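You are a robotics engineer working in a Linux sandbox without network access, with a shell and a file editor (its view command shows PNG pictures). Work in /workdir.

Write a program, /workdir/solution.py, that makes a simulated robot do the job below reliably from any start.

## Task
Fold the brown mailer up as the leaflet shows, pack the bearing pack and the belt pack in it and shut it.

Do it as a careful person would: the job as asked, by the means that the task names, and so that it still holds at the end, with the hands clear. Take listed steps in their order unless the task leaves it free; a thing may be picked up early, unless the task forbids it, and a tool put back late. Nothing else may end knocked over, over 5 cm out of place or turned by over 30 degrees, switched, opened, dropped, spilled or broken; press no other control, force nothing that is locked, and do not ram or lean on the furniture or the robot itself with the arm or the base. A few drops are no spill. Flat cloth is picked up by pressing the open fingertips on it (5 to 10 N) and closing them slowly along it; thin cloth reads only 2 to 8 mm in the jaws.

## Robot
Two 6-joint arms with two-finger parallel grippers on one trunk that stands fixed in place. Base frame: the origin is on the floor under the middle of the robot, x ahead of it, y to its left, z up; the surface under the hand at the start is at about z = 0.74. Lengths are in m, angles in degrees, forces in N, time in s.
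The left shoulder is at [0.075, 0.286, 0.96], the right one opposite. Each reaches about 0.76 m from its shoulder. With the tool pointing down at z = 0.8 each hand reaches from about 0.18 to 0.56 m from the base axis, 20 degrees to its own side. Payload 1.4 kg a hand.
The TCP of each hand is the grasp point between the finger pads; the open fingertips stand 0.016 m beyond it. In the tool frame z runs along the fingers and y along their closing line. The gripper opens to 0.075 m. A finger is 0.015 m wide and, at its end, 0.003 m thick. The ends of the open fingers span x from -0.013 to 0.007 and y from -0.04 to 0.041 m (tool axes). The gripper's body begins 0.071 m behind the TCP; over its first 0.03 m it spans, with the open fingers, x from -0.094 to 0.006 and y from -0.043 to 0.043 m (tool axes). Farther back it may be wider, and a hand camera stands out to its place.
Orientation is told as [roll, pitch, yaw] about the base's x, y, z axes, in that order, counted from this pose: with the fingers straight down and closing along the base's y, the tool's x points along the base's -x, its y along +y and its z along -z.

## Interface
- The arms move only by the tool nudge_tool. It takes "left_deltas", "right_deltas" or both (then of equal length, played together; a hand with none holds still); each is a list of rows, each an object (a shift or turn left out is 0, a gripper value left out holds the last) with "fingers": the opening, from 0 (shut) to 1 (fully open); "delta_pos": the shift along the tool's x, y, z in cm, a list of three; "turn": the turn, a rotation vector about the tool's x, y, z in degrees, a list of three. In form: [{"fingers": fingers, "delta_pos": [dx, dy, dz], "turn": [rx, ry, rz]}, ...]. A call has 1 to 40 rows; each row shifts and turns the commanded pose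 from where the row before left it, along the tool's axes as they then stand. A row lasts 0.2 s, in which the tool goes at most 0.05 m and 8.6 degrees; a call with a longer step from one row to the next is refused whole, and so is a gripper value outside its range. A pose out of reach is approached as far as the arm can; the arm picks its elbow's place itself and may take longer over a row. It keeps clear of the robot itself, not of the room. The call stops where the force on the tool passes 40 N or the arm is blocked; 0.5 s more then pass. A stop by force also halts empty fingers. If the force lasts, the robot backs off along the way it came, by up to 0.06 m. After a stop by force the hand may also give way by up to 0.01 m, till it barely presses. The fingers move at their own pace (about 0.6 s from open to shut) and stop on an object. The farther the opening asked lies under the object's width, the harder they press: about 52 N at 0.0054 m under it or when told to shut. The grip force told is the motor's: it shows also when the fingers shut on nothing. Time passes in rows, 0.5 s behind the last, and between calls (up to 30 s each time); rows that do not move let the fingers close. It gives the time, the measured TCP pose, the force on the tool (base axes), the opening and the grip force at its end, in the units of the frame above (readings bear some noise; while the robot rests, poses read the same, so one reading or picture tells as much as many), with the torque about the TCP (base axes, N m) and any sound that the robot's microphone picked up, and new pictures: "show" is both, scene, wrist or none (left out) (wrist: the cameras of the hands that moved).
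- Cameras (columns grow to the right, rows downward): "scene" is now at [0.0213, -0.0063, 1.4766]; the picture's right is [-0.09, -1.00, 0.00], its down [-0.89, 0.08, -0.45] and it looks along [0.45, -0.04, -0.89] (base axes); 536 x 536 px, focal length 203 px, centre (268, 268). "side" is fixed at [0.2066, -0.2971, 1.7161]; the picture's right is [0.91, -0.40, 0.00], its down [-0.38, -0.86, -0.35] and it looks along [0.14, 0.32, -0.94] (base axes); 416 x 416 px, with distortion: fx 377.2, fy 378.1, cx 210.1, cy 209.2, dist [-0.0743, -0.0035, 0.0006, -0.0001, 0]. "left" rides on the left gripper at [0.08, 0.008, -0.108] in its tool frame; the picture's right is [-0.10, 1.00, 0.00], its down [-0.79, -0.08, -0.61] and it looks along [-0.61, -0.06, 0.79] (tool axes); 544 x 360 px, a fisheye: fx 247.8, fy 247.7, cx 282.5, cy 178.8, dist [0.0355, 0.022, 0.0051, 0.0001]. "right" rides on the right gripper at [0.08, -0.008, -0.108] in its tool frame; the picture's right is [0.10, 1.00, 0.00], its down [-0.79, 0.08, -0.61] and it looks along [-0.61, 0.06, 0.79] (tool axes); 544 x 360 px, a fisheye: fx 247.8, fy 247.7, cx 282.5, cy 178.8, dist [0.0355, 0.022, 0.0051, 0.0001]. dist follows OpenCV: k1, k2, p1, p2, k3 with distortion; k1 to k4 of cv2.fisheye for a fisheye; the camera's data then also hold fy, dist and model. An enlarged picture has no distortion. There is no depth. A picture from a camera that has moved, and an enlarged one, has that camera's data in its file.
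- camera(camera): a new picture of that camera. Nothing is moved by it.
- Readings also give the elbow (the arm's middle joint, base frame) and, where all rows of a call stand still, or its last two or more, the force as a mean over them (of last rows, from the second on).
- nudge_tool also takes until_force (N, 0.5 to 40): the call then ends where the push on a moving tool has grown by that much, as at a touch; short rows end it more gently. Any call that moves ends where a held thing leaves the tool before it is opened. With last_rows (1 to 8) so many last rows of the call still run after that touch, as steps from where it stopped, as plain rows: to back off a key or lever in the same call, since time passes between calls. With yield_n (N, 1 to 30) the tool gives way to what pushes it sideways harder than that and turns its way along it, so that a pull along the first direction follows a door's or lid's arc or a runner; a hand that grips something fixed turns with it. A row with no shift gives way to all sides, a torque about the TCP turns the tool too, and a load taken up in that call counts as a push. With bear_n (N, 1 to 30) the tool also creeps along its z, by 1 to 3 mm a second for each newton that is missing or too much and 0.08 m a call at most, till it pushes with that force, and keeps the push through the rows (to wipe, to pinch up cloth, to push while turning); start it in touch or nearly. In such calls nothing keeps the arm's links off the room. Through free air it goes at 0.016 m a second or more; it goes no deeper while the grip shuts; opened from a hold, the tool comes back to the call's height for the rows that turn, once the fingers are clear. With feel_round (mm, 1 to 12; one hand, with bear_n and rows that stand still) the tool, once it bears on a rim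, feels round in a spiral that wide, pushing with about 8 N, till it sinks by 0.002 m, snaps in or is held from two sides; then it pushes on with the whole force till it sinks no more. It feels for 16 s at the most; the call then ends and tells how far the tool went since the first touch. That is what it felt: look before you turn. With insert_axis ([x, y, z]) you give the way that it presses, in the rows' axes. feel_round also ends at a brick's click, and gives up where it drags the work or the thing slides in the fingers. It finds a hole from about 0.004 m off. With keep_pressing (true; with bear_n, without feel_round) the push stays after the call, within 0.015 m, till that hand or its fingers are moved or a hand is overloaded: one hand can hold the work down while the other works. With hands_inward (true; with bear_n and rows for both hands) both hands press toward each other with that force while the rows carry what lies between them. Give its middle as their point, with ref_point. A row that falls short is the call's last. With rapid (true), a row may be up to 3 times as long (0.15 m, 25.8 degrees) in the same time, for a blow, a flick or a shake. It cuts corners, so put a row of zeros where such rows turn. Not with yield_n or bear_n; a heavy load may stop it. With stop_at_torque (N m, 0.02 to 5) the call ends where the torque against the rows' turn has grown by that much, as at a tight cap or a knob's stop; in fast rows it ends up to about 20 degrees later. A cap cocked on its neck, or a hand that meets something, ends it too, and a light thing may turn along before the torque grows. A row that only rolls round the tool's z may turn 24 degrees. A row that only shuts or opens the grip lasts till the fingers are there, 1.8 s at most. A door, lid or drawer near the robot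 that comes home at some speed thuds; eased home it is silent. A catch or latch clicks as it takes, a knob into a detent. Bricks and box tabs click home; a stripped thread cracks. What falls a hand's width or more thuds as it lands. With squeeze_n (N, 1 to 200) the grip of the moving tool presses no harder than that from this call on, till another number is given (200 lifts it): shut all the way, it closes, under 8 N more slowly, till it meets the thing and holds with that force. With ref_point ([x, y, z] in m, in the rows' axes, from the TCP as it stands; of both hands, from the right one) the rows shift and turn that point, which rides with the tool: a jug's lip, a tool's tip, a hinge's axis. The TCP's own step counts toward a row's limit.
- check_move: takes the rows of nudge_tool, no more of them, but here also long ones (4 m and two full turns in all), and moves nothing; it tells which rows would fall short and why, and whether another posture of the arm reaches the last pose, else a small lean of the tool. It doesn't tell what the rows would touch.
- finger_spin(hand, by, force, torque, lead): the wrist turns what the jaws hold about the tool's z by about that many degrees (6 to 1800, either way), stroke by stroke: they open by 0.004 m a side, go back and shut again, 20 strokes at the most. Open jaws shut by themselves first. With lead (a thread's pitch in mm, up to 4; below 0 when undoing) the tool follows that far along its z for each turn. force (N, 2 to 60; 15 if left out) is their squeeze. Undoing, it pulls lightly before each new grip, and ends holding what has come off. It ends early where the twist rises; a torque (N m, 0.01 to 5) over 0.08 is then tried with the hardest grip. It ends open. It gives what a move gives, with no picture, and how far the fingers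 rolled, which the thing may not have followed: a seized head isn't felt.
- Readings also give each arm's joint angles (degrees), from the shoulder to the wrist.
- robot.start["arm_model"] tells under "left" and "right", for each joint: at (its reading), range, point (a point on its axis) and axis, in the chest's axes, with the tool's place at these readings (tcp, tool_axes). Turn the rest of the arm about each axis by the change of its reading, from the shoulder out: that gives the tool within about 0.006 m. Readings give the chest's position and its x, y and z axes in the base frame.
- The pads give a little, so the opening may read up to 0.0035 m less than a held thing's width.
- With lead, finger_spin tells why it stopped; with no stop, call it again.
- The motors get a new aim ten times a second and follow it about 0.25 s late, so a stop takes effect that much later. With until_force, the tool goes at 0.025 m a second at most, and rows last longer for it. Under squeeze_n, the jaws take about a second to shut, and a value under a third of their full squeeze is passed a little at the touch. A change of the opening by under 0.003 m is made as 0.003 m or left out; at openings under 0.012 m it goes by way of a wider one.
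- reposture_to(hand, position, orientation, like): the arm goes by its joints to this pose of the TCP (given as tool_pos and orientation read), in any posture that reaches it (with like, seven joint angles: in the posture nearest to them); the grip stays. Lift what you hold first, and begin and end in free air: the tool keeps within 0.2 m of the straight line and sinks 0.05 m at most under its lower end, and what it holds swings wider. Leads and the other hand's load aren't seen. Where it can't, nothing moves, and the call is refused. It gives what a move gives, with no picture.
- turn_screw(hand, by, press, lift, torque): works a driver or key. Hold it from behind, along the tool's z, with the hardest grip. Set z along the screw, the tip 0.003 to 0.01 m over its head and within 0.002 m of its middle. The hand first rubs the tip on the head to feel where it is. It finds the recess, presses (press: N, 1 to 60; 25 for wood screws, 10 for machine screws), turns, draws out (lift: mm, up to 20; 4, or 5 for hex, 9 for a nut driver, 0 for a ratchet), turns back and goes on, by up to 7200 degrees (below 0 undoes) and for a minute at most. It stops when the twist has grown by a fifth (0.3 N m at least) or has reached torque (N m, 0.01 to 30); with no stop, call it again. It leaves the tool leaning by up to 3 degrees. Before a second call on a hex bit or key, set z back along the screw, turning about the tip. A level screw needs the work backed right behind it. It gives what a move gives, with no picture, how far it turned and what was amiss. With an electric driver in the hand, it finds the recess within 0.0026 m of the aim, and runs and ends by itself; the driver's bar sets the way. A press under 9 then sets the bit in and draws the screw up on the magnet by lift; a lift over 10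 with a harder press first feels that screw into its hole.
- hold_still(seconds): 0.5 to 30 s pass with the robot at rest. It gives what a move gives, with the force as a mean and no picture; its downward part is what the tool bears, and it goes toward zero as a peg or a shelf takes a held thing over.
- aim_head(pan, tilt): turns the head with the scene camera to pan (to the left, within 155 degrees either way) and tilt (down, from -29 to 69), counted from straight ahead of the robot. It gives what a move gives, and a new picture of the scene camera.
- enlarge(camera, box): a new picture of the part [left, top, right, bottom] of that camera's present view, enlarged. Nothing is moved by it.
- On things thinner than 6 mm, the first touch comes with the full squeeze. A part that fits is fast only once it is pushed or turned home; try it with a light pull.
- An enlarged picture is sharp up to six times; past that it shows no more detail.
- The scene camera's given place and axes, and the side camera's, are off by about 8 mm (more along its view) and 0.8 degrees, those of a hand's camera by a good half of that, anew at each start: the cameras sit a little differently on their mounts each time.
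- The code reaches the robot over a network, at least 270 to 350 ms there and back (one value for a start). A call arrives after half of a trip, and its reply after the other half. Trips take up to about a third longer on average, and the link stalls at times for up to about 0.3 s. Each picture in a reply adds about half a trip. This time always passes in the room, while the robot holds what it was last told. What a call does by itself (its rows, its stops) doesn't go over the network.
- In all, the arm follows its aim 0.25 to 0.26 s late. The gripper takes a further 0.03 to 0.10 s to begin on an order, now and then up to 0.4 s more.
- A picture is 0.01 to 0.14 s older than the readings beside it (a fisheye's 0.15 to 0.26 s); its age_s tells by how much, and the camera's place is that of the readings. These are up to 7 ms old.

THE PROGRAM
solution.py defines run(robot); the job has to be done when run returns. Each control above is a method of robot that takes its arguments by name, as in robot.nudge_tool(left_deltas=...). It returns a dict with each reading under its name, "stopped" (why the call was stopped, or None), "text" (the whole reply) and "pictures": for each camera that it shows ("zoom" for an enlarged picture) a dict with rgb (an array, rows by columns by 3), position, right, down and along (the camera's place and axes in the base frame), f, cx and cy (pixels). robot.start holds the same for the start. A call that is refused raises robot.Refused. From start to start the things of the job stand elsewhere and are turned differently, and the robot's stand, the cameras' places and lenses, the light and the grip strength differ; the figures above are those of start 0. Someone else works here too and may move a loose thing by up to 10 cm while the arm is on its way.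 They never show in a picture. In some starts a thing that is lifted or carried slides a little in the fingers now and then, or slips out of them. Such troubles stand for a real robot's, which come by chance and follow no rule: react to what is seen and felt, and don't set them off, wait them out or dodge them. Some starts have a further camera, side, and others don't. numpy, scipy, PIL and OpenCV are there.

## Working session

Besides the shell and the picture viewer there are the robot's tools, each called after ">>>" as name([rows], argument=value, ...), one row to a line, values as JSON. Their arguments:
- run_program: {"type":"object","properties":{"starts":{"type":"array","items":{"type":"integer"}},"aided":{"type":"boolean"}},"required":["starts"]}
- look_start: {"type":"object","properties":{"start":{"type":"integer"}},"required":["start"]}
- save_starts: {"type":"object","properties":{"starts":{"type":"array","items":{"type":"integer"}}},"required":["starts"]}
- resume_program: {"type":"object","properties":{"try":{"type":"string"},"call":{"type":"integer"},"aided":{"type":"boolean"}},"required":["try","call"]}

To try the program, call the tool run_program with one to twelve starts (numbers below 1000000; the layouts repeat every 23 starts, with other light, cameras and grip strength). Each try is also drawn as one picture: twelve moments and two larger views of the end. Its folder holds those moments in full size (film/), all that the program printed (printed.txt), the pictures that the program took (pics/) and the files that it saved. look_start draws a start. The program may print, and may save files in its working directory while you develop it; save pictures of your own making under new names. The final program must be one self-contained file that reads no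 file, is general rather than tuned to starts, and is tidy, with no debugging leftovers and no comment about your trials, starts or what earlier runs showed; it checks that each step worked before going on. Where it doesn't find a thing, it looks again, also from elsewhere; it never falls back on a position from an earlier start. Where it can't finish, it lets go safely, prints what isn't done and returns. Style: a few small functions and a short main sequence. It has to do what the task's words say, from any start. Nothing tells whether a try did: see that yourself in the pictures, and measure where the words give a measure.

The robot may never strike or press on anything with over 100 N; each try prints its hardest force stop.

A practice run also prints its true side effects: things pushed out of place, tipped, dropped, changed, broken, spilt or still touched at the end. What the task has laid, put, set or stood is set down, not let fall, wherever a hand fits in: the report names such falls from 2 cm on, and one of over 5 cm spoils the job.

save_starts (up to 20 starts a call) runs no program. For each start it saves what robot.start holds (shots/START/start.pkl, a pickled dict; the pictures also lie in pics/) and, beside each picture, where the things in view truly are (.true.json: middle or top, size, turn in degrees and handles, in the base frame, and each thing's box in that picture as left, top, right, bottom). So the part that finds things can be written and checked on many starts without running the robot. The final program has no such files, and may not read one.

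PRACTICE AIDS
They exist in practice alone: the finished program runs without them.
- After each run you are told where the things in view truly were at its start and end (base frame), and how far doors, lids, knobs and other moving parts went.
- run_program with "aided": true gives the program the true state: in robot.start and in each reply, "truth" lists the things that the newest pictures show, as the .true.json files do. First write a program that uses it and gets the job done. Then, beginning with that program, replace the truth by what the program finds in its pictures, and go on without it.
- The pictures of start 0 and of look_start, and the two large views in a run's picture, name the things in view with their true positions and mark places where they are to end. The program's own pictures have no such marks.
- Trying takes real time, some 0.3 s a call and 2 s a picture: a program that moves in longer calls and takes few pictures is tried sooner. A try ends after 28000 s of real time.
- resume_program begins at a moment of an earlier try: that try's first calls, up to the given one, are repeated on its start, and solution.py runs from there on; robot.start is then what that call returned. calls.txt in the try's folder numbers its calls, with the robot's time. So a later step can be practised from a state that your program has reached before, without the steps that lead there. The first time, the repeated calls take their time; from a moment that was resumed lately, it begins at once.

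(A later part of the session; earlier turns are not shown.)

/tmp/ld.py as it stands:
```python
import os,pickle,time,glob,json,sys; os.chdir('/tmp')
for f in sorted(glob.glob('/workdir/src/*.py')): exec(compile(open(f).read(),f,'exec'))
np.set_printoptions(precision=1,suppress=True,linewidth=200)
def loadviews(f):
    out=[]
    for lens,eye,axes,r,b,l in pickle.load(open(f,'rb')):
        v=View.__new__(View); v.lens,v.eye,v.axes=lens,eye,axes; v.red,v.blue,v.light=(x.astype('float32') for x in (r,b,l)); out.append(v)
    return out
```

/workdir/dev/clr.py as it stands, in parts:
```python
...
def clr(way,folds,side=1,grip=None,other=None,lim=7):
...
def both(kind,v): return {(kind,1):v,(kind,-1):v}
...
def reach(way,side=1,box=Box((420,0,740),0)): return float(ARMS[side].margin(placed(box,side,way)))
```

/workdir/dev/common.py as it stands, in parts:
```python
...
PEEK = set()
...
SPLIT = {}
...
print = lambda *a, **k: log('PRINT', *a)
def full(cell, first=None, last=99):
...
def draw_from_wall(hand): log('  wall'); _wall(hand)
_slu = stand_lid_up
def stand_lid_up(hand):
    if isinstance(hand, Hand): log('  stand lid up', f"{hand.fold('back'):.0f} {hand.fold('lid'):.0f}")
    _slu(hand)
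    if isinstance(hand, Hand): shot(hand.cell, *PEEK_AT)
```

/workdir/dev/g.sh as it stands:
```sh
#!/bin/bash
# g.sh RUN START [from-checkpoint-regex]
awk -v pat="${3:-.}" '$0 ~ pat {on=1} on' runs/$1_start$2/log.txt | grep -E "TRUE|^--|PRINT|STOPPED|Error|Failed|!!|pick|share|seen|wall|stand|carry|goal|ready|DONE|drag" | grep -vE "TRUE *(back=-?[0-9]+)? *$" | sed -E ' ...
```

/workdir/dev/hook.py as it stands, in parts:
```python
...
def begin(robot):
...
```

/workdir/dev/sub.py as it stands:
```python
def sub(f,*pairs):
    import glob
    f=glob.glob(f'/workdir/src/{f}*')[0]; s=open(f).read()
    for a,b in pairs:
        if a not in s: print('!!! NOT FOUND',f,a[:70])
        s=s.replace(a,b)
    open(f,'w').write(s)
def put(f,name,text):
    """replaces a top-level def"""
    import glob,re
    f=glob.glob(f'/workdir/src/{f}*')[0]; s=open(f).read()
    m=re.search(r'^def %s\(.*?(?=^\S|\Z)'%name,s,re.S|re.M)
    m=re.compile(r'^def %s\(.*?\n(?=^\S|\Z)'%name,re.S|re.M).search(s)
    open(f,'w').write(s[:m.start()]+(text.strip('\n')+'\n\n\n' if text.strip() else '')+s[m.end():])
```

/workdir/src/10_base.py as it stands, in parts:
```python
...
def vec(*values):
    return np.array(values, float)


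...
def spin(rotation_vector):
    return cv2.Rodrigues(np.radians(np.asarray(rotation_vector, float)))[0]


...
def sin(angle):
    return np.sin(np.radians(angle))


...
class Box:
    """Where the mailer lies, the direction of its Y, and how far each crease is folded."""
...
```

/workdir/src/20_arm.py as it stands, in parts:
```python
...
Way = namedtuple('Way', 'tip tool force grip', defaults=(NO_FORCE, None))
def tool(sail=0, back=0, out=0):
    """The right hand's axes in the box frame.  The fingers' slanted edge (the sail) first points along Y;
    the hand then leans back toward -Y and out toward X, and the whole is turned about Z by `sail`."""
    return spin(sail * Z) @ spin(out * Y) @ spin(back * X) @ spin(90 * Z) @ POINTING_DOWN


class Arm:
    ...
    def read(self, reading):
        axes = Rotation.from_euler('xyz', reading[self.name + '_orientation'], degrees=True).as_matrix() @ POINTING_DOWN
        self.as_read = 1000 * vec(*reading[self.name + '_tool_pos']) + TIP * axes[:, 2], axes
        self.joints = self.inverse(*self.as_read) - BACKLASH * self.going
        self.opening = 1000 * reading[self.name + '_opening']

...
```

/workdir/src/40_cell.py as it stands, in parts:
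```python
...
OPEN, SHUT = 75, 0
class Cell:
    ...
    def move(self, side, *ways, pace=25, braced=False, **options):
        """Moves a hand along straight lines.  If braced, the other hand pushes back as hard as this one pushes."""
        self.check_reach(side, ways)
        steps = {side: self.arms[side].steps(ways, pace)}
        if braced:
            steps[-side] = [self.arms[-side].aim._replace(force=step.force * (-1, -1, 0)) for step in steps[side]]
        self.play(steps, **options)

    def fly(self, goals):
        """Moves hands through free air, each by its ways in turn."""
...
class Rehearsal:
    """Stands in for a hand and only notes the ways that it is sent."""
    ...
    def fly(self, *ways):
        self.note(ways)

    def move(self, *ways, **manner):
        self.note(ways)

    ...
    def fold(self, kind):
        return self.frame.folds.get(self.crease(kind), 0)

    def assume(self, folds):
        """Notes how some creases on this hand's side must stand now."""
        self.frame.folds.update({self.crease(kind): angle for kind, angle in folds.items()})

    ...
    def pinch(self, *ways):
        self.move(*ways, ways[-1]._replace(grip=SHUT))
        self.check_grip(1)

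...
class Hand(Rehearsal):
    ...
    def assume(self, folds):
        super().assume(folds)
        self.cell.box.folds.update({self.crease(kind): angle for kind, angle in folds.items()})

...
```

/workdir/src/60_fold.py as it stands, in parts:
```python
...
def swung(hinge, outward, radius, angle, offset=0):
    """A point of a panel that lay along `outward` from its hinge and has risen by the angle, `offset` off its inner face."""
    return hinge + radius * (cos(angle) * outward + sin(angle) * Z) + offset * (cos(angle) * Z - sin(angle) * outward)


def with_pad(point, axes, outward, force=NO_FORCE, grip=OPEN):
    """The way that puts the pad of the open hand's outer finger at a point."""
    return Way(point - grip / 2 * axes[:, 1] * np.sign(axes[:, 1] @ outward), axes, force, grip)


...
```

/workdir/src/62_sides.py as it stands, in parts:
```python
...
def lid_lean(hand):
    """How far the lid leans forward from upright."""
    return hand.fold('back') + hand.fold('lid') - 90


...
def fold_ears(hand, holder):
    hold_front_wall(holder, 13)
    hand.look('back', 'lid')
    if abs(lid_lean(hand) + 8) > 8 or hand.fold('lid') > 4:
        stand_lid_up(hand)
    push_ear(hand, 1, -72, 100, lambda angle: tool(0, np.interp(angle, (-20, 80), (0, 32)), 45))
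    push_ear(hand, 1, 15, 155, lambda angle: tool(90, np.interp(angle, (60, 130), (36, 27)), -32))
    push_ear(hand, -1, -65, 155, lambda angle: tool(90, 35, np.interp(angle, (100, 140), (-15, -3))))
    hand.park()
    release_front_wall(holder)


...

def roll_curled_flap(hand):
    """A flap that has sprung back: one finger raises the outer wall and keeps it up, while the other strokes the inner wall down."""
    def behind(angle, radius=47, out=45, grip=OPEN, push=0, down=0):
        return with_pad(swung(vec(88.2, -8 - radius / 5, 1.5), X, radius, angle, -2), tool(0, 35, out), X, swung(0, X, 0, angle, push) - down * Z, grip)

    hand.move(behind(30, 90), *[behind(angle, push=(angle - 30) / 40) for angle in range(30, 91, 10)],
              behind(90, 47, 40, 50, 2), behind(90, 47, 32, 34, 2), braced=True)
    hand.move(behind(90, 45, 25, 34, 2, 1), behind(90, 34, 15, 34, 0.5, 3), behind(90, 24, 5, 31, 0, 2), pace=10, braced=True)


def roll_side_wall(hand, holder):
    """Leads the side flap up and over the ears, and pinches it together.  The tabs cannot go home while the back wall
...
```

>>> resume_program(try="089_start26", call=145, aided=true)

```text
start 26: the program ran to its end; ended at 1093 s after 289 calls; force stops 0; side effects: none; picture: runs/091_start26/film.png
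truly, at the start (base frame, m): brown mailer middle [0.398, -0.08, 0.741], turned -125.0 degrees; bearing pack middle [0.467, 0.288, 0.748], turned -95.0 degrees; brown mailer inside top [0.401, -0.082, 0.743], turned -125.0 degrees; belt pack middle [0.37, -0.303, 0.748], turned -171.0 degrees; brown mailer right back ear middle [0.401, -0.214, 0.741], turned to 0.0 degrees (shut 90.0, open 0.0); brown mailer right wall top middle [0.311, -0.202, 0.741], turned to 0.0 degrees (shut 90.0, open 0.0); brown mailer right inner wall middle [0.293, -0.228, 0.741], turned to 0.0 degrees (shut 90.0, open 0.0); brown mailer right outer wall middle [0.33, -0.176, 0.741], turned to -0.0 degrees (shut 90.0, open 0.0); brown mailer left front ear middle [0.395, 0.054, 0.741], turned to -0.0 degrees (shut 90.0, open 0.0); brown mailer right lid wing middle [0.473, -0.254, 0.741], turned to 0.0 degrees (shut 90.0, open 0.0); brown mailer right front ear middle [0.27, -0.121, 0.741], turned to -0.0 degrees (shut 90.0, open 0.0); brown mailer front wall middle [0.332, -0.033, 0.741], turned to 0.0 degrees (shut 90.0, open 0.0); brown mailer back wall middle [0.464, -0.127, 0.741], turned to -0.0 degrees (shut 90.0, open 0.0); brown mailer left outer wall middle [0.466, 0.016, 0.741], turned to -0.0 degrees (shut 90.0, open 0.0); brown mailer lid middle [0.53, -0.173, 0.741], turned to -0.0 degrees (shut 90.0, open 0.0); brown mailer left wall top middle [0.485, 0.042, 0.741], turned to 0.0 degrees (shut 90.0, open 0.0)
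truly, at the end (base frame, m): brown mailer middle [0.396, -0.017, 0.741], turned -89.0 degrees; bearing pack middle [0.353, 0.387, 0.748], turned -130.0 degrees; brown mailer inside top [0.4, -0.017, 0.743], turned -89.0 degrees; belt pack middle [0.337, -0.433, 0.748], turned 87.0 degrees; brown mailer right wall top middle [0.397, -0.141, 0.791], turned to 39.2 degrees (shut 90.0, open 0.0); silicone sock middle [0.373, 0.448, 0.75], turned -90.0 degrees; brown mailer left inner wall middle [0.394, 0.165, 0.742], turned to 0.0 degrees (shut 90.0, open 0.0); brown mailer right inner wall middle [0.397, -0.114, 0.802], turned to 71.9 degrees (shut 90.0, open 0.0); brown mailer right front ear middle [0.363, -0.103, 0.772], turned to 87.2 degrees (shut 90.0, open 0.0); brown mailer right outer wall middle [0.397, -0.123, 0.764], turned to 51.9 degrees (shut 90.0, open 0.0); brown mailer left wall top middle [0.394, 0.133, 0.742], turned to 0.0 degrees (shut 90.0, open 0.0); brown mailer left front ear middle [0.361, 0.07, 0.772], turned to 83.1 degrees (shut 90.0, open 0.0); brown mailer right lid wing middle [0.467, -0.114, 0.849], turned to 0.0 degrees (shut 90.0, open 0.0); brown mailer left outer wall middle [0.394, 0.101, 0.742], turned to 0.5 degrees (shut 90.0, open 0.0); brown mailer left lid wing middle [0.465, 0.082, 0.849], turned to 0.0 degrees (shut 90.0, open 0.0); brown mailer right back ear middle [0.431, -0.106, 0.772], turned to 79.6 degrees (shut 90.0, open 0.0)
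truly, parts that move: brown mailer right back ear turns from 90 (shut) to 0 (open) degrees: 0 at the start, -36.9 to 150.6 on the way, 79.6 at the end; brown mailer right wall top turns from 90 (shut) to 0 (open) degrees: 0 at the start, -0.8 to 71.9 on the way, 39.2 at the end; brown mailer right inner wall turns from 90 (shut) to 0 (open) degrees: 0 at the start, 0 to 120.3 on the way, 71.9 at the end; brown mailer right outer wall turns from 90 (shut) to 0 (open) degrees: -0 at the start, -0.1 to 90.4 on the way, 51.9 at the end; brown mailer left front ear turns from 90 (shut) to 0 (open) degrees: -0 at the start, -32.3 to 157.9 on the way, 83.1 at the end; brown mailer right lid wing turns from 90 (shut) to 0 (open) degrees: 0 at the start, 0 to 0.2 on the way, 0 at the end; brown mailer right front ear turns from 90 (shut) to 0 (open) degrees: -0 at the start, -32.3 to 163.7 on the way, 87.2 at the end; brown mailer front wall turns from 90 (shut) to 0 (open) degrees: 0 at the start, 0 to 149 on the way, 81.6 at the end
```

```bash
cd /workdir; ls -dt runs/* | head -3; dev/g.sh 090 26
```

```text
runs/091_start26
runs/089_start26
runs/089_start28awk: fatal: cannot open file `runs/090_start26/log.txt' for reading: No such file or directory
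```

```bash
cd /workdir; dev/g.sh 091 26 | head -60; awk '/checkpoint pre9/{on=1} on' runs/091_start26/log.txt | head -50 | cut -c1-150
```

```text
-- fold two ears in fold_ears 1 12
 [149] TRUE [0.397, -0.007, 0.742] 1.0 tilt 0 back=86 front=90 lid=2 backEL=-20 frontEL=-32 frontER=-32
 seen [401.5 -0.7 742.5] 1.5 lid=5 back=85
 stand lid up 85 5
 [153] TRUE [0.397, -0.008, 0.742] 1.0 tilt 0 back=85 lid=-2 tuck=-1 backER=-26
 [155] TRUE back=85 lid=0
 [169] TRUE [0.397, -0.008, 0.741] 0.0 tilt 0 backER=79 frontER=87
 seen [401.7 -1.1 742.5] 1.3 back=74 frontER=88 backER=80
-- fold two ears in fold_ears -1 16
 [173] TRUE [0.391, -0.008, 0.741] 0.0 tilt 0 back=73
 seen [395.9 -0.9 742.5] 0.7 lid=1 back=75
 [186] TRUE [0.391, -0.007, 0.741] 0.0 tilt 0 backEL=81 frontEL=84
 seen [396.2 -0.4 742.5] 0.8 back=71 frontEL=87 backEL=82
-- lift a side flap lift_side_flap 1 10
 [190] TRUE [0.389, -0.008, 0.742] 0.0 tilt 0 back=70
 seen [394.2 -0.8 742.5] 1.2 
 [199] TRUE [0.395, 0.0, 0.741] 1.0 tilt 0 innerR=1 outerR=32 rimR=1
 seen [399.5 6.7 742.5] 2.3 outerR=34
-- roll a side wall in roll_side_wall 1 14
 [204] TRUE [0.395, -0.001, 0.742] 2.0 tilt 0 back=72
 seen [399.7 6.6 742.5] 2.6 lid=-0 back=74 outerR=32 rimR=2 innerR=0
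 stand lid up 74 -0
 [208] TRUE [0.395, -0.001, 0.743] 2.0 tilt 2 back=84 front=92 lid=-2 tuck=2 outerR=23
 [210] TRUE [0.395, -0.001, 0.742] 2.0 tilt 0 back=84 front=90 lid=0
 [214] TRUE [0.398, 0.0, 0.742] 2.0 tilt 0 back=82 backER=90 frontER=90 innerR=69 outerR=90 rimR=70
 [227] TRUE [0.397, -0.004, 0.742] 1.0 tilt 0 back=80 lid=2 frontER=87 rimR=39
 seen [401.5 3.5 742.5] 2.3 lid=2 back=81 outerR=52 rimR=46 innerR=64
 stand lid up 81 2
 [231] TRUE [0.397, -0.004, 0.743] 1.0 tilt 1 back=85 front=91 lid=-3 tuck=0 backER=82
 [233] TRUE [0.397, -0.003, 0.742] 1.0 tilt 0 back=84 front=90 outerR=49
 [237] TRUE [0.4, -0.001, 0.742] 2.0 tilt 0 back=83 backER=90 frontER=90 outerR=90
 [239] TRUE [0.401, -0.001, 0.742] 2.0 tilt 0 back=83 backER=89 innerR=100 outerR=88 rimR=54
 [252] TRUE [0.397, -0.005, 0.742] 1.0 tilt 0 back=81 lid=0 frontER=87 innerR=71 rimR=39
 seen [402. 2.7 742.5] 2.3 lid=1 back=82 outerR=52 rimR=54 innerR=57
 [256] TRUE [0.397, -0.004, 0.741] 1.0 tilt 0 outerR=52
 seen [402.1 2.5 742.5] 2.2 outerR=51 rimR=51 innerR=60
PRINT roll a side wall in: the result is not as it should be
-- roll a side wall in roll_side_wall 1 15
 [261] TRUE [0.395, -0.004, 0.742] 2.0 tilt 0 back=80
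 seen [399.9 3.2 742.5] 2.9 lid=1 back=82 outerR=51 rimR=55 innerR=56
 stand lid up 82 1
 [265] TRUE [0.395, -0.004, 0.743] 2.0 tilt 2 back=84 front=92 lid=-3 backER=81
 [267] TRUE [0.395, -0.004, 0.742] 2.0 tilt 0 back=83 front=90 outerR=49
 [271] TRUE [0.398, -0.003, 0.741] 2.0 tilt 0 back=82 backER=90 frontER=91 outerR=90
 [273] TRUE back=82 backER=89 frontER=89 innerR=99 outerR=88 rimR=53
 [286] TRUE [0.393, -0.011, 0.743] 1.0 tilt 1 back=79 lid=-0 frontER=87 innerR=71 outerL=1 rimR=39
 seen [398.8 -3. 742.5] 2.0 lid=-0 back=80 outerR=50 rimR=53 innerR=63
 stand lid up 80 -0
 [290] TRUE [0.395, -0.009, 0.742] 1.0 tilt 0 back=87 lid=-4 backER=84
 [292] TRUE back=87 outerR=50
 [296] TRUE [0.398, -0.007, 0.741] 2.0 tilt 0 back=85 backER=90 frontER=90 outerR=90
 [298] TRUE [0.399, -0.007, 0.742] 1.0 tilt 0 back=85 backER=89 innerR=100 outerR=88 rimR=52
 [311] TRUE [0.394, -0.012, 0.742] 1.0 tilt 0 back=82 lid=-1 frontER=87 innerR=72 rimR=39
 seen [398.9 -4.5 742.5] 1.8 lid=-1 back=83 outerR=50 rimR=53 innerR=62
 [315] TRUE [0.394, -0.012, 0.741] 1.0 tilt 0 backER=80 outerR=52
 seen [398.9 -4.9 742.5] 1.6 outerR=52 rimR=46 innerR=66
PRINT roll a side wall in: the result is not as it should be
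-- roll a side wall in roll_side_wall 1 13
 [320] TRUE [0.392, -0.011, 0.742] 1.0 tilt 0 back=81
 seen [396.4 -4.1 742.5] 2.1 lid=-1 back=82 outerR=51 rimR=55 innerR=57
== checkpoint pre9_199 call 199 t 550
200 556s l aim [-50. -62.  94.] err [-2.5 -2.6 -1.6] F [-1. -0.  4.] o 47.8 
201 559s l aim [-38. -54.  34.] err [-2.9  2.7  2.2] F [-2. -4.  1.] o 2.6 g 55
202 560s l aim [-38. -54.  34.] err [-4.8 -0.3 -1.6] F [ 1.  1. 14.] o 2.6 g 55
203 563s r aim [225. -18. 115.] err [ 2.7 -0.7 -3.3] F [-3. -5. -0.] o 0.0 
  [204] TRUE [0.395, -0.001, 0.742] 2.0 tilt 0 back=72
  seen [399.7   6.6 742.5] 2.6 lid=-0 back=74 outerR=32 rimR=2 innerR=0
  stand lid up 74 -0
205 569s r aim [160.  85. 111.] err [-3.2 -2.3 -0.2] F [ -2. -11.   0.] o 75.0 
206 572s r aim [ 54.  85. 111.] err [-0.5 -5.  -4. ] F [ 2. -6. -0.] o 2.0 g 54
207 574s r aim [ 54.  62. 115.] err [-1.2  1.1 -2.7] F [  1. -10.  -1.] o 2.0 g 55
  [208] TRUE [0.395, -0.001, 0.743] 2.0 tilt 2 back=84 front=92 lid=-2 tuck=2 outerR=23
209 578s r aim [170.  62. 115.] err [2.9 0.3 0.9] F [ -2. -12.  -1.] o 50.2 
  [210] TRUE [0.395, -0.001, 0.742] 2.0 tilt 0 back=84 front=90 lid=0
  [211] TRUE back=84
212 583s r aim [225. -18. 115.] err [ 0.4 -0.8 -3.6] F [ 3.  6. -2.] o 0.0 
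213 592s r aim [ 73. -13.  28.] err [-4.9 -3.   0.9] F [ 4. -5.  4.] o 38.8 
213 592s l aim [-39. -54.  34.] err [-3.2  3.4  0.6] F [-2. -4.  1.] o 2.6 g 55
  [214] TRUE [0.398, 0.0, 0.742] 2.0 tilt 0 back=82 backER=90 frontER=90 innerR=69 outerR=90 rimR=70
215 594s r aim [ 75. -10.  29.] err [-2.3 -3.5 -0.6] F [ 5. -6.  2.] o 29.9 
216 596s r aim [ 84. -12.  36.] err [ 2.6 -1.9 -4.4] F [-6.  5. -4.] o 10.5 
217 598s r aim [84. -8. 22.] err [ 2.5 -4.5 -5.1] F [-3. -0.  7.] o 10.5 
218 600s r aim [77. -8. 22.] err [-0.7 -2.  -0.9] F [ 5. -3.  2.] o 25.7 
219 602s r aim [ 85. -12.  36.] err [ 2.8 -0.5 -4.4] F [-6.  5. -5.] o 10.0 
220 604s r aim [85. -8. 22.] err [ 3.2 -5.9 -6.9] F [-1. -1. 10.] o 9.9 
221 605s r aim [77. -8. 22.] err [ 0.3 -4.3 -2.8] F [ 6. -4.  2.] o 26.2 
222 607s r aim [ 85. -12.  36.] err [ 3.9 -0.2 -4.8] F [-6.  5. -4.] o 8.3 g 33
223 609s r aim [85. -8. 22.] err [ 3.  -5.4  3.9] F [-1. -4. 20.] o 8.3 g 32
224 612s r aim [77. -8. 22.] err [ 1.2 -2.6 -1.8] F [ 5. -4.  2.] o 24.1 
225 614s r aim [ 72. -22. 100.] err [ 0.7  2.  -0.3] F [ 0. -0. -5.] o 36.0 
226 617s r aim [225. -18. 115.] err [ 2.1 -1.6 -2.6] F [-3. -6. -0.] o 0.0 
  [227] TRUE [0.397, -0.004, 0.742] 1.0 tilt 0 back=80 lid=2 frontER=87 rimR=39
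  seen [401.5   3.5 742.5] 2.3 lid=2 back=81 outerR=52 rimR=46 innerR=64
  stand lid up 81 2
228 623s r aim [160.  68. 114.] err [-2.1 -1.2 -1.4] F [ -0. -11.  -0.] o 75.0 
229 626s r aim [ 54.  68. 114.] err [ 1.1 -0.4 -4.1] F [ 1. -7.  0.] o 2.0 g 55
230 628s r aim [ 54.  62. 115.] err [ 0.8  0.7 -2.4] F [ 1. -7. -0.] o 2.0 g 55
  [231] TRUE [0.397, -0.004, 0.743] 1.0 tilt 1 back=85 front=91 lid=-3 tuck=0 backER=82
232 631s r aim [170.  62. 115.] err [-0.   0.1 -0.8] F [-2. -9.  0.] o 49.8 
  [233] TRUE [0.397, -0.003, 0.742] 1.0 tilt 0 back=84 front=90 outerR=49
  [234] TRUE back=84
235 636s r aim [225. -18. 115.] err [-1.3 -1.9 -4.8] F [ 2.  7. -2.] o 0.0 
236 642s r aim [ 76. -17.  58.] err [-4.3 -0.6  2. ] F [ 5. -1. -4.] o 34.5 
236 642s l aim [-41. -55.  34.] err [-0.5  4.7  1. ] F [-3. -4.  0.] o 2.6 g 55
  [237] TRUE [0.4, -0.001, 0.742] 2.0 tilt 0 back=83 backER=90 frontER=90 outerR=90
238 647s r aim [ 75. -13.  27.] err [-1.7 -2.4 -2.8] F [ 4. -3.  4.] o 29.6 
238 647s l aim [-41. -55.  34.] err [-1.8  5.5  0.6] F [-0. -1.  2.] o 2.6 g 55
  [239] TRUE [0.401, -0.001, 0.742] 2.0 tilt 0 back=83 backER=89 innerR=100 outerR=88 rimR=54
240 649s r aim [ 75. -10.  29.] err [-2.8 -3.3 -2.8] F [ 4. -6.  1.] o 29.6 
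241 651s r aim [ 84. -12.  36.] err [ 0.8 -3.3 -5.2] F [-6.  4. -4.] o 11.7 
```

```bash
cd /workdir; grep -h -o "brown mailer \(front\|back\) wall turns[^;]*" -r runs/08[19]*/*.txt | head
```

```text
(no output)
```

```bash
cd /workdir; ls runs/091_start26 | head -40 | tr '\n' ' '; for s in 26 28 35; do awk '/checkpoint pre4/{on=1} /checkpoint j5/{on=0} on' runs/089_start$s/log.txt | grep -E "TRUE|seen|^--" | cut -c1-150; done; awk '/checkpoint pre4/{on=1} /checkpoint j5/{on=0} on' runs/089_start26/log.txt | grep aim | cut -c1-130
```

```text
calls.txt ck_j6.pkl ck_j7.pkl ck_j8.pkl ck_pre6_145.pkl ck_pre7_169.pkl ck_pre8_186.pkl ck_pre9_199.pkl ck_pre9_256.pkl ck_pre9_315.pkl ck_pre9_374.pkl ck_stop.pkl film film.png log.txt pics printed.txt solution.py truths.pkl   [126] TRUE [0.341, -0.035, 0.742] -43.0 tilt 0 back=18 front=81 frontEL=-32 frontER=-32
  seen [345.9 -27.9 742.5] -42.0 front=81
  [133] TRUE [0.396, -0.006, 0.742] 0.0 tilt 0 
  seen [401.    0.2 742.5] 0.9 lid=4 back=24
-- fold the back wall up fold_back_wall -1 10
  [139] TRUE [0.396, -0.006, 0.741] 0.0 tilt 0 back=152 front=78 lid=2 backEL=-37 backER=-37
  [141] TRUE [0.396, -0.006, 0.742] 0.0 tilt 0 backEL=-19 backER=-26
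  [145] TRUE 
  seen [400.8   0.2 742.5] 1.0 lid=4 back=88
  [108] TRUE back=21 front=79 frontEL=-22 frontER=-22
  seen [417.2 -75.8 742.1] -17.4 front=79
-- fold the back wall up fold_back_wall 1 18
  [114] TRUE [0.434, -0.07, 0.741] -17.0 tilt 0 back=152 front=74 lid=4 backEL=-38 backER=-38
  [116] TRUE [0.434, -0.07, 0.742] -17.0 tilt 0 backEL=-27 backER=-20
  [120] TRUE 
  seen [417.3 -75.7 742.1] -17.4 lid=7 back=69 front=74
  [118] TRUE [0.346, -0.029, 0.742] -40.0 tilt 0 back=18 front=80 frontEL=-26 frontER=-26
  seen [347.5 -29.  742.8] -39.8 front=80
  [125] TRUE [0.398, 0.0, 0.742] -1.0 tilt 0 
  seen [399.6  -0.7 742.8] -1.1 lid=5 back=23
-- fold the back wall up fold_back_wall 1 10
  [131] TRUE [0.397, 0.0, 0.741] -1.0 tilt 0 back=152 front=76 lid=2 backEL=-39 backER=-39
  [133] TRUE [0.397, 0.0, 0.742] -1.0 tilt 0 backEL=-29 backER=-22
  [137] TRUE 
  seen [399.4  -0.8 742.8] -1.0 lid=3 back=88
117 280s r aim [-14.  30.  45.] err [ 3.9 -0.2 -5.4] F [ 1. -1.  2.] o 0.0 
118 283s r aim [-14.  30.   5.] err [ 7.8  0.  -1.8] F [ 3. -0. 24.] o 0.0 
119 289s l aim [ -20. -124.   14.] err [-0.1 -2.9 -1.8] F [-1.  0.  3.] o 0.0 
120 296s l aim [-20. -12.  19.] err [-1.6 -9.4  2.4] F [ -2. -17.  25.] o 0.0 
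121 299s l aim [-20. -71.  41.] err [-0.6 -1.1 -3.7] F [ 1.  6. -4.] o 0.0 
122 302s l aim [ -60. -105.   88.] err [ 1.4 -0.9 -5.2] F [ 3. -1. -4.] o 0.0 
124 310s r aim [26. 30. 62.] err [ 0.9  0.5 -1.4] F [-5.  0. -2.] o 0.0 
127 320s l aim [-50. -62.  94.] err [-0.9  1.6 -0.8] F [ 2. -6. -0.] o 47.8 
128 322s l aim [-38. -54.  34.] err [-2.5 -3.1  2.6] F [ 1. -7.  2.] o 2.6 g 55
129 324s l aim [-38. -54.  34.] err [-2.6 -2.   2.5] F [ 1. -7.  2.] o 2.6 g 55
130 329s l aim [-48. -55.  34.] err [-4.1  8.6  3.1] F [-3.  7. -1.] o 2.6 g 55
131 332s l aim [-50. -62.  94.] err [ 0.2  0.8 -1.3] F [ 0. -1. -4.] o 35.5 
134 341s r aim [165.  -0.  45.] err [-1.8  0.2  1.7] F [ 1. -6.  2.] o 60.2 
135 344s r aim [165.  -0.   5.] err [ 1.3 -3.7  0.2] F [ 1. -1. 22.] o 60.0 
136 348s l aim [-165.  218.   51.] err [-1.4  0.7 -3.6] F [ -1. -10.   3.] o 0.0 
138 358s l aim [-55.  19.  20.] err [  0.1 -21.6   1.2] F [-1.  8. 31.] o 0.0 
140 366s l aim [-165.   82.   69.] err [-2.4 -0.3 -3.8] F [-1.  8. -2.] o 0.0 
143 372s r aim [208.  -0.  60.] err [-0.7 -0.  -2.3] F [-1. -1. -4.] o 60.2 
```

```bash
cd /workdir; cat > /tmp/e.py <<'E'
exec(open('/workdir/dev/sub.py').read())
put('62','stand_lid_up','''
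def stand_lid_up(hand):
    """The back wall sags at the least jolt, and a lid that leans forward is in the hands' way.
    Both are set right by pinching the lid and its wing from the side."""
    def astride(x, grip, pull=0, down=0, wall=96, lean=-9):
        return Way(swung(vec(x, 52.5 - 56 * sin(lean), 57), Y, 58, wall), spin(-9 * X) @ tool(90, 48), vec(0, -pull, -down), grip)

    now = {'wall': np.clip(hand.fold('back'), 70, 90), 'lean': np.clip(lid_lean(hand), -20, 15)}
    hand.fly(astride(160, OPEN, **now))
    hand.pinch(astride(54, OPEN, **now))
    hand.move(astride(54, SHUT, 0, 4, **now), astride(54, SHUT, 3, 7), astride(54, SHUT, 3, 7), astride(54, SHUT, 0.7, 3), pace=10)
    hand.move(astride(54, 58, 0.7, 3), astride(54, 58), astride(170, 58))
    hand.assume({'back': 87, 'lid': -2})
''')
put('62','roll_curled_flap','''
def roll_curled_flap(hand):
    """A flap that has sprung back: one finger raises the outer wall and keeps it up,
    while the other presses the rim level and strokes the inner wall down."""
    def behind(angle, radius=47, out=45, grip=OPEN, push=0, down=0):
        return with_pad(swung(vec(88.2, -8 - radius / 5, 1.5), X, radius, angle, -2), tool(0, 35, out), X, swung(0, X, 0, angle, push) - down * Z, grip)

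    hand.move(behind(30, 90), *[behind(angle, push=(angle - 30) / 40) for angle in range(30, 91, 10)], behind(90, 47, 58, 60, 2), braced=True)
    hand.move(behind(90, 47, 58, 34, 2), *[behind(90, 28, 58, 34, 2 + down / 8, down) for down in (0, 20, 20, 0)], behind(90, 47, 45, 34, 2), pace=10, braced=True)
    hand.move(behind(90, 45, 25, 34, 2, 1), behind(90, 34, 15, 34, 0.5, 3), behind(90, 24, 5, 31, 0, 2), pace=10, braced=True)
''')
E
python3 /tmp/e.py; cat > /tmp/c1.py <<'E'
exec(open('/workdir/dev/clr.py').read())
F={'back':88,'lid':0,'front':90,**both('back ear',90),**both('front ear',90),('outer',1):90,('rim',1):80,('inner',1):50}
h=Rehearsal(1,Box((0,0,0),90,F)); roll_curled_flap(h)
holder=Way(swung(vec(38,-52.5,1.5),-Y,33,90),tool(90,38,2),grip=3)
for w in h.ways[8:]: print(w.tip.round(),w.grip,clr(w,F,other=holder,lim=5),[round(reach(w,1,Box((x,y,740),0))) for x,y in ((390,0),(390,-60),(410,-60))])
E
python3 /tmp/c1.py
cat > dev/x.py <<'E'
SPLIT['lift_front_wall'] = 6; PEEK |= {'fold_back_wall', 'shut_lid', 'roll_flat_flap', 'roll_curled_flap'}
def run(robot): full(begin(robot))
E
python3 dev/mk.py dev/x.py 091_start26 pre9_256
```

```text
[ 74. -17.  74.] 60 tip-frontER 1, tip-outerR -1 [14, 13, 20]
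[ 81. -17.  63.] 34 tip-frontER 1, tip-outerR -1 [13, 13, 20]
[ 81. -14.  44.] 34 tip-frontER 1, tip-outerR -1, tip-rimR 2, finger-rimR 2, tip-innerR 1, finger-innerR 2 [15, 14, 21]
[ 81. -14.  44.] 34 tip-frontER 1, tip-outerR -1, tip-rimR 2, finger-rimR 2, tip-innerR 1, finger-innerR 2 [-9, -6, 0]
[ 81. -14.  44.] 34 tip-frontER 1, tip-outerR -1, tip-rimR 2, finger-rimR 2, tip-innerR 1, finger-innerR 2 [-9, -6, 0]
[ 81. -14.  44.] 34 tip-frontER 1, tip-outerR -1, tip-rimR 2, finger-rimR 2, tip-innerR 1, finger-innerR 2 [15, 14, 21]
[ 78. -17.  61.] 34 tip-frontER 2, tip-outerR -1 [14, 14, 20]
[ 75. -17.  54.] 34 tip-frontER 2, tip-outerR -1, finger-outerR 4 [13, 13, 20]
[ 74. -15.  40.] 34 tip-frontER 3, tip-outerR -0, finger-outerR 3, tip-innerR -0 [11, 10, 17]
[ 75. -13.  27.] 31 tip-frontER 3, finger-frontER 4, tip-outerR 0, finger-outerR 1, sail-outerR 5, tip-innerR -1, finger-innerR -1, HANDS 35 [13, 13, 19]
resume 091_start26 call 256
dry run: worst margin 99 None lowest body [99]
```

```bash
cd /workdir; cat > /tmp/c1.py <<'E'
exec(open('/workdir/dev/clr.py').read())
F={'back':88,'lid':0,'front':90,**both('back ear',90),**both('front ear',90),('outer',1):90,('rim',1):80,('inner',1):50}
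holder=Way(swung(vec(38,-52.5,1.5),-Y,33,90),tool(90,38,2),grip=3)
for bk in (35,25,18,10):
  for out in (52,58):
    for y in (-14,-20):
      w=lambda push,down,r=28: with_pad(swung(vec(88.2,y,1.5),X,r,90,-2),tool(0,bk,out),X,-push*X-down*Z,34)
      print(bk,out,y,clr(w(0,0),{**F},other=holder,lim=12).split('innerR')[-1],'|',[c for c in clr(w(0,0,47),F,lim=12).split(', ') if 'wing' in c or 'lid' in c],[round(reach(w(4.5,20),1,Box((x,yy,740),0))) for x,yy in ((390,0),(390,-60),(410,-60))])
E
python3 /tmp/c1.py; grep -n "roll_curled_flap" -A9 src/62_sides.py | head -14
```

```text
35 52 -14  3 | [] [-12, -9, -3]
35 52 -20  3 | [] [-13, -11, -5]
35 58 -14  2 | [] [-9, -6, 0]
35 58 -20  2 | [] [-11, -7, -2]
25 52 -14  3 | [] [-2, 0, 6]
25 52 -20  3 | [] [-4, -1, 5]
25 58 -14  2 | [] [0, 3, 8]
25 58 -20  2 | [] [-2, 1, 7]
18 52 -14  3 | ['sail-wingR 10'] [5, 8, 14]
18 52 -20  3 | [] [4, 6, 12]
18 58 -14  3 | [] [7, 9, 15]
18 58 -20  3 | [] [5, 8, 13]
10 52 -14  3 | ['sail-wingR -1'] [15, 18, 24]
10 52 -20  3 | ['sail-wingR -1'] [13, 16, 22]
10 58 -14  4 | ['sail-wingR 3'] [15, 18, 24]
10 58 -20  4 | ['sail-wingR 4'] [14, 17, 23]
117:def roll_curled_flap(hand):
118-    """A flap that has sprung back: one finger raises the outer wall and keeps it up,
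119-    while the other presses the rim level and strokes the inner wall down."""
120-    def behind(angle, radius=47, out=45, grip=OPEN, push=0, down=0):
121-        return with_pad(swung(vec(88.2, -8 - radius / 5, 1.5), X, radius, angle, -2), tool(0, 35, out), X, swung(0, X, 0, angle, push) - down * Z, grip)
122-
123-    hand.move(behind(30, 90), *[behind(angle, push=(angle - 30) / 40) for angle in range(30, 91, 10)], behind(90, 47, 58, 60, 2), braced=True)
124-    hand.move(behind(90, 47, 58, 34, 2), *[behind(90, 28, 58, 34, 2 + down / 8, down) for down in (0, 20, 20, 0)], behind(90, 47, 45, 34, 2), pace=10, braced=True)
125-    hand.move(behind(90, 45, 25, 34, 2, 1), behind(90, 34, 15, 34, 0.5, 3), behind(90, 24, 5, 31, 0, 2), pace=10, braced=True)
126-
--
139:            (roll_curled_flap if hand.fold('rim') + hand.fold('inner') > 50 else roll_flat_flap)(hand)
140-            pinch_side_wall(hand)
141-        if hand.heard('click'):
```

```bash
cd /workdir; cat > /tmp/e.py <<'E'
exec(open('/workdir/dev/sub.py').read())
sub('62',("""        return with_pad(swung(vec(88.2, -8 - radius / 5, 1.5), X, radius, angle, -2), tool(0, 35, out), X, swung(0, X, 0, angle, push) - down * Z, grip)
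""","""        return with_pad(swung(vec(88.2, -8 - radius / 5, 1.5), X, radius, angle, -2), tool(0, np.interp(out, (45, 58), (35, 17)), out), X,
                        swung(0, X, 0, angle, push) - down * Z, grip)
"""),("if abs(lid_lean(hand) + 8) > 8 or hand.fold('lid') > 4:","if hand.fold('lid') > 3 or hand.fold('back') < 68:"))
E
python3 /tmp/e.py; cat > dev/x.py <<'E'
def run(robot): full(begin(robot), 9, 11)
E
python3 dev/mk.py dev/x.py 091_start26 pre9_256;  python3 dev/mk.py dev/x.py 091_start26 pre9_199
cat > dev/f.py <<'E'
SPLIT['lift_front_wall'] = 6; PEEK |= {'fold_back_wall', 'shut_lid', 'roll_flat_flap', 'roll_curled_flap'}
def run(robot): full(begin(robot))
E
python3 dev/mk.py dev/f.py; cp -r src src_092
```

```text
resume 091_start26 call 256
dry run: worst margin 11 ('right', array([85., -8., 22.])) lowest body [41, 'right', array([ 81., -14.,  44.])]
resume 091_start26 call 199
dry run: worst margin 10 ('right', array([85., -8., 22.])) lowest body [35, 'right', array([183., -18.,  15.])]
```

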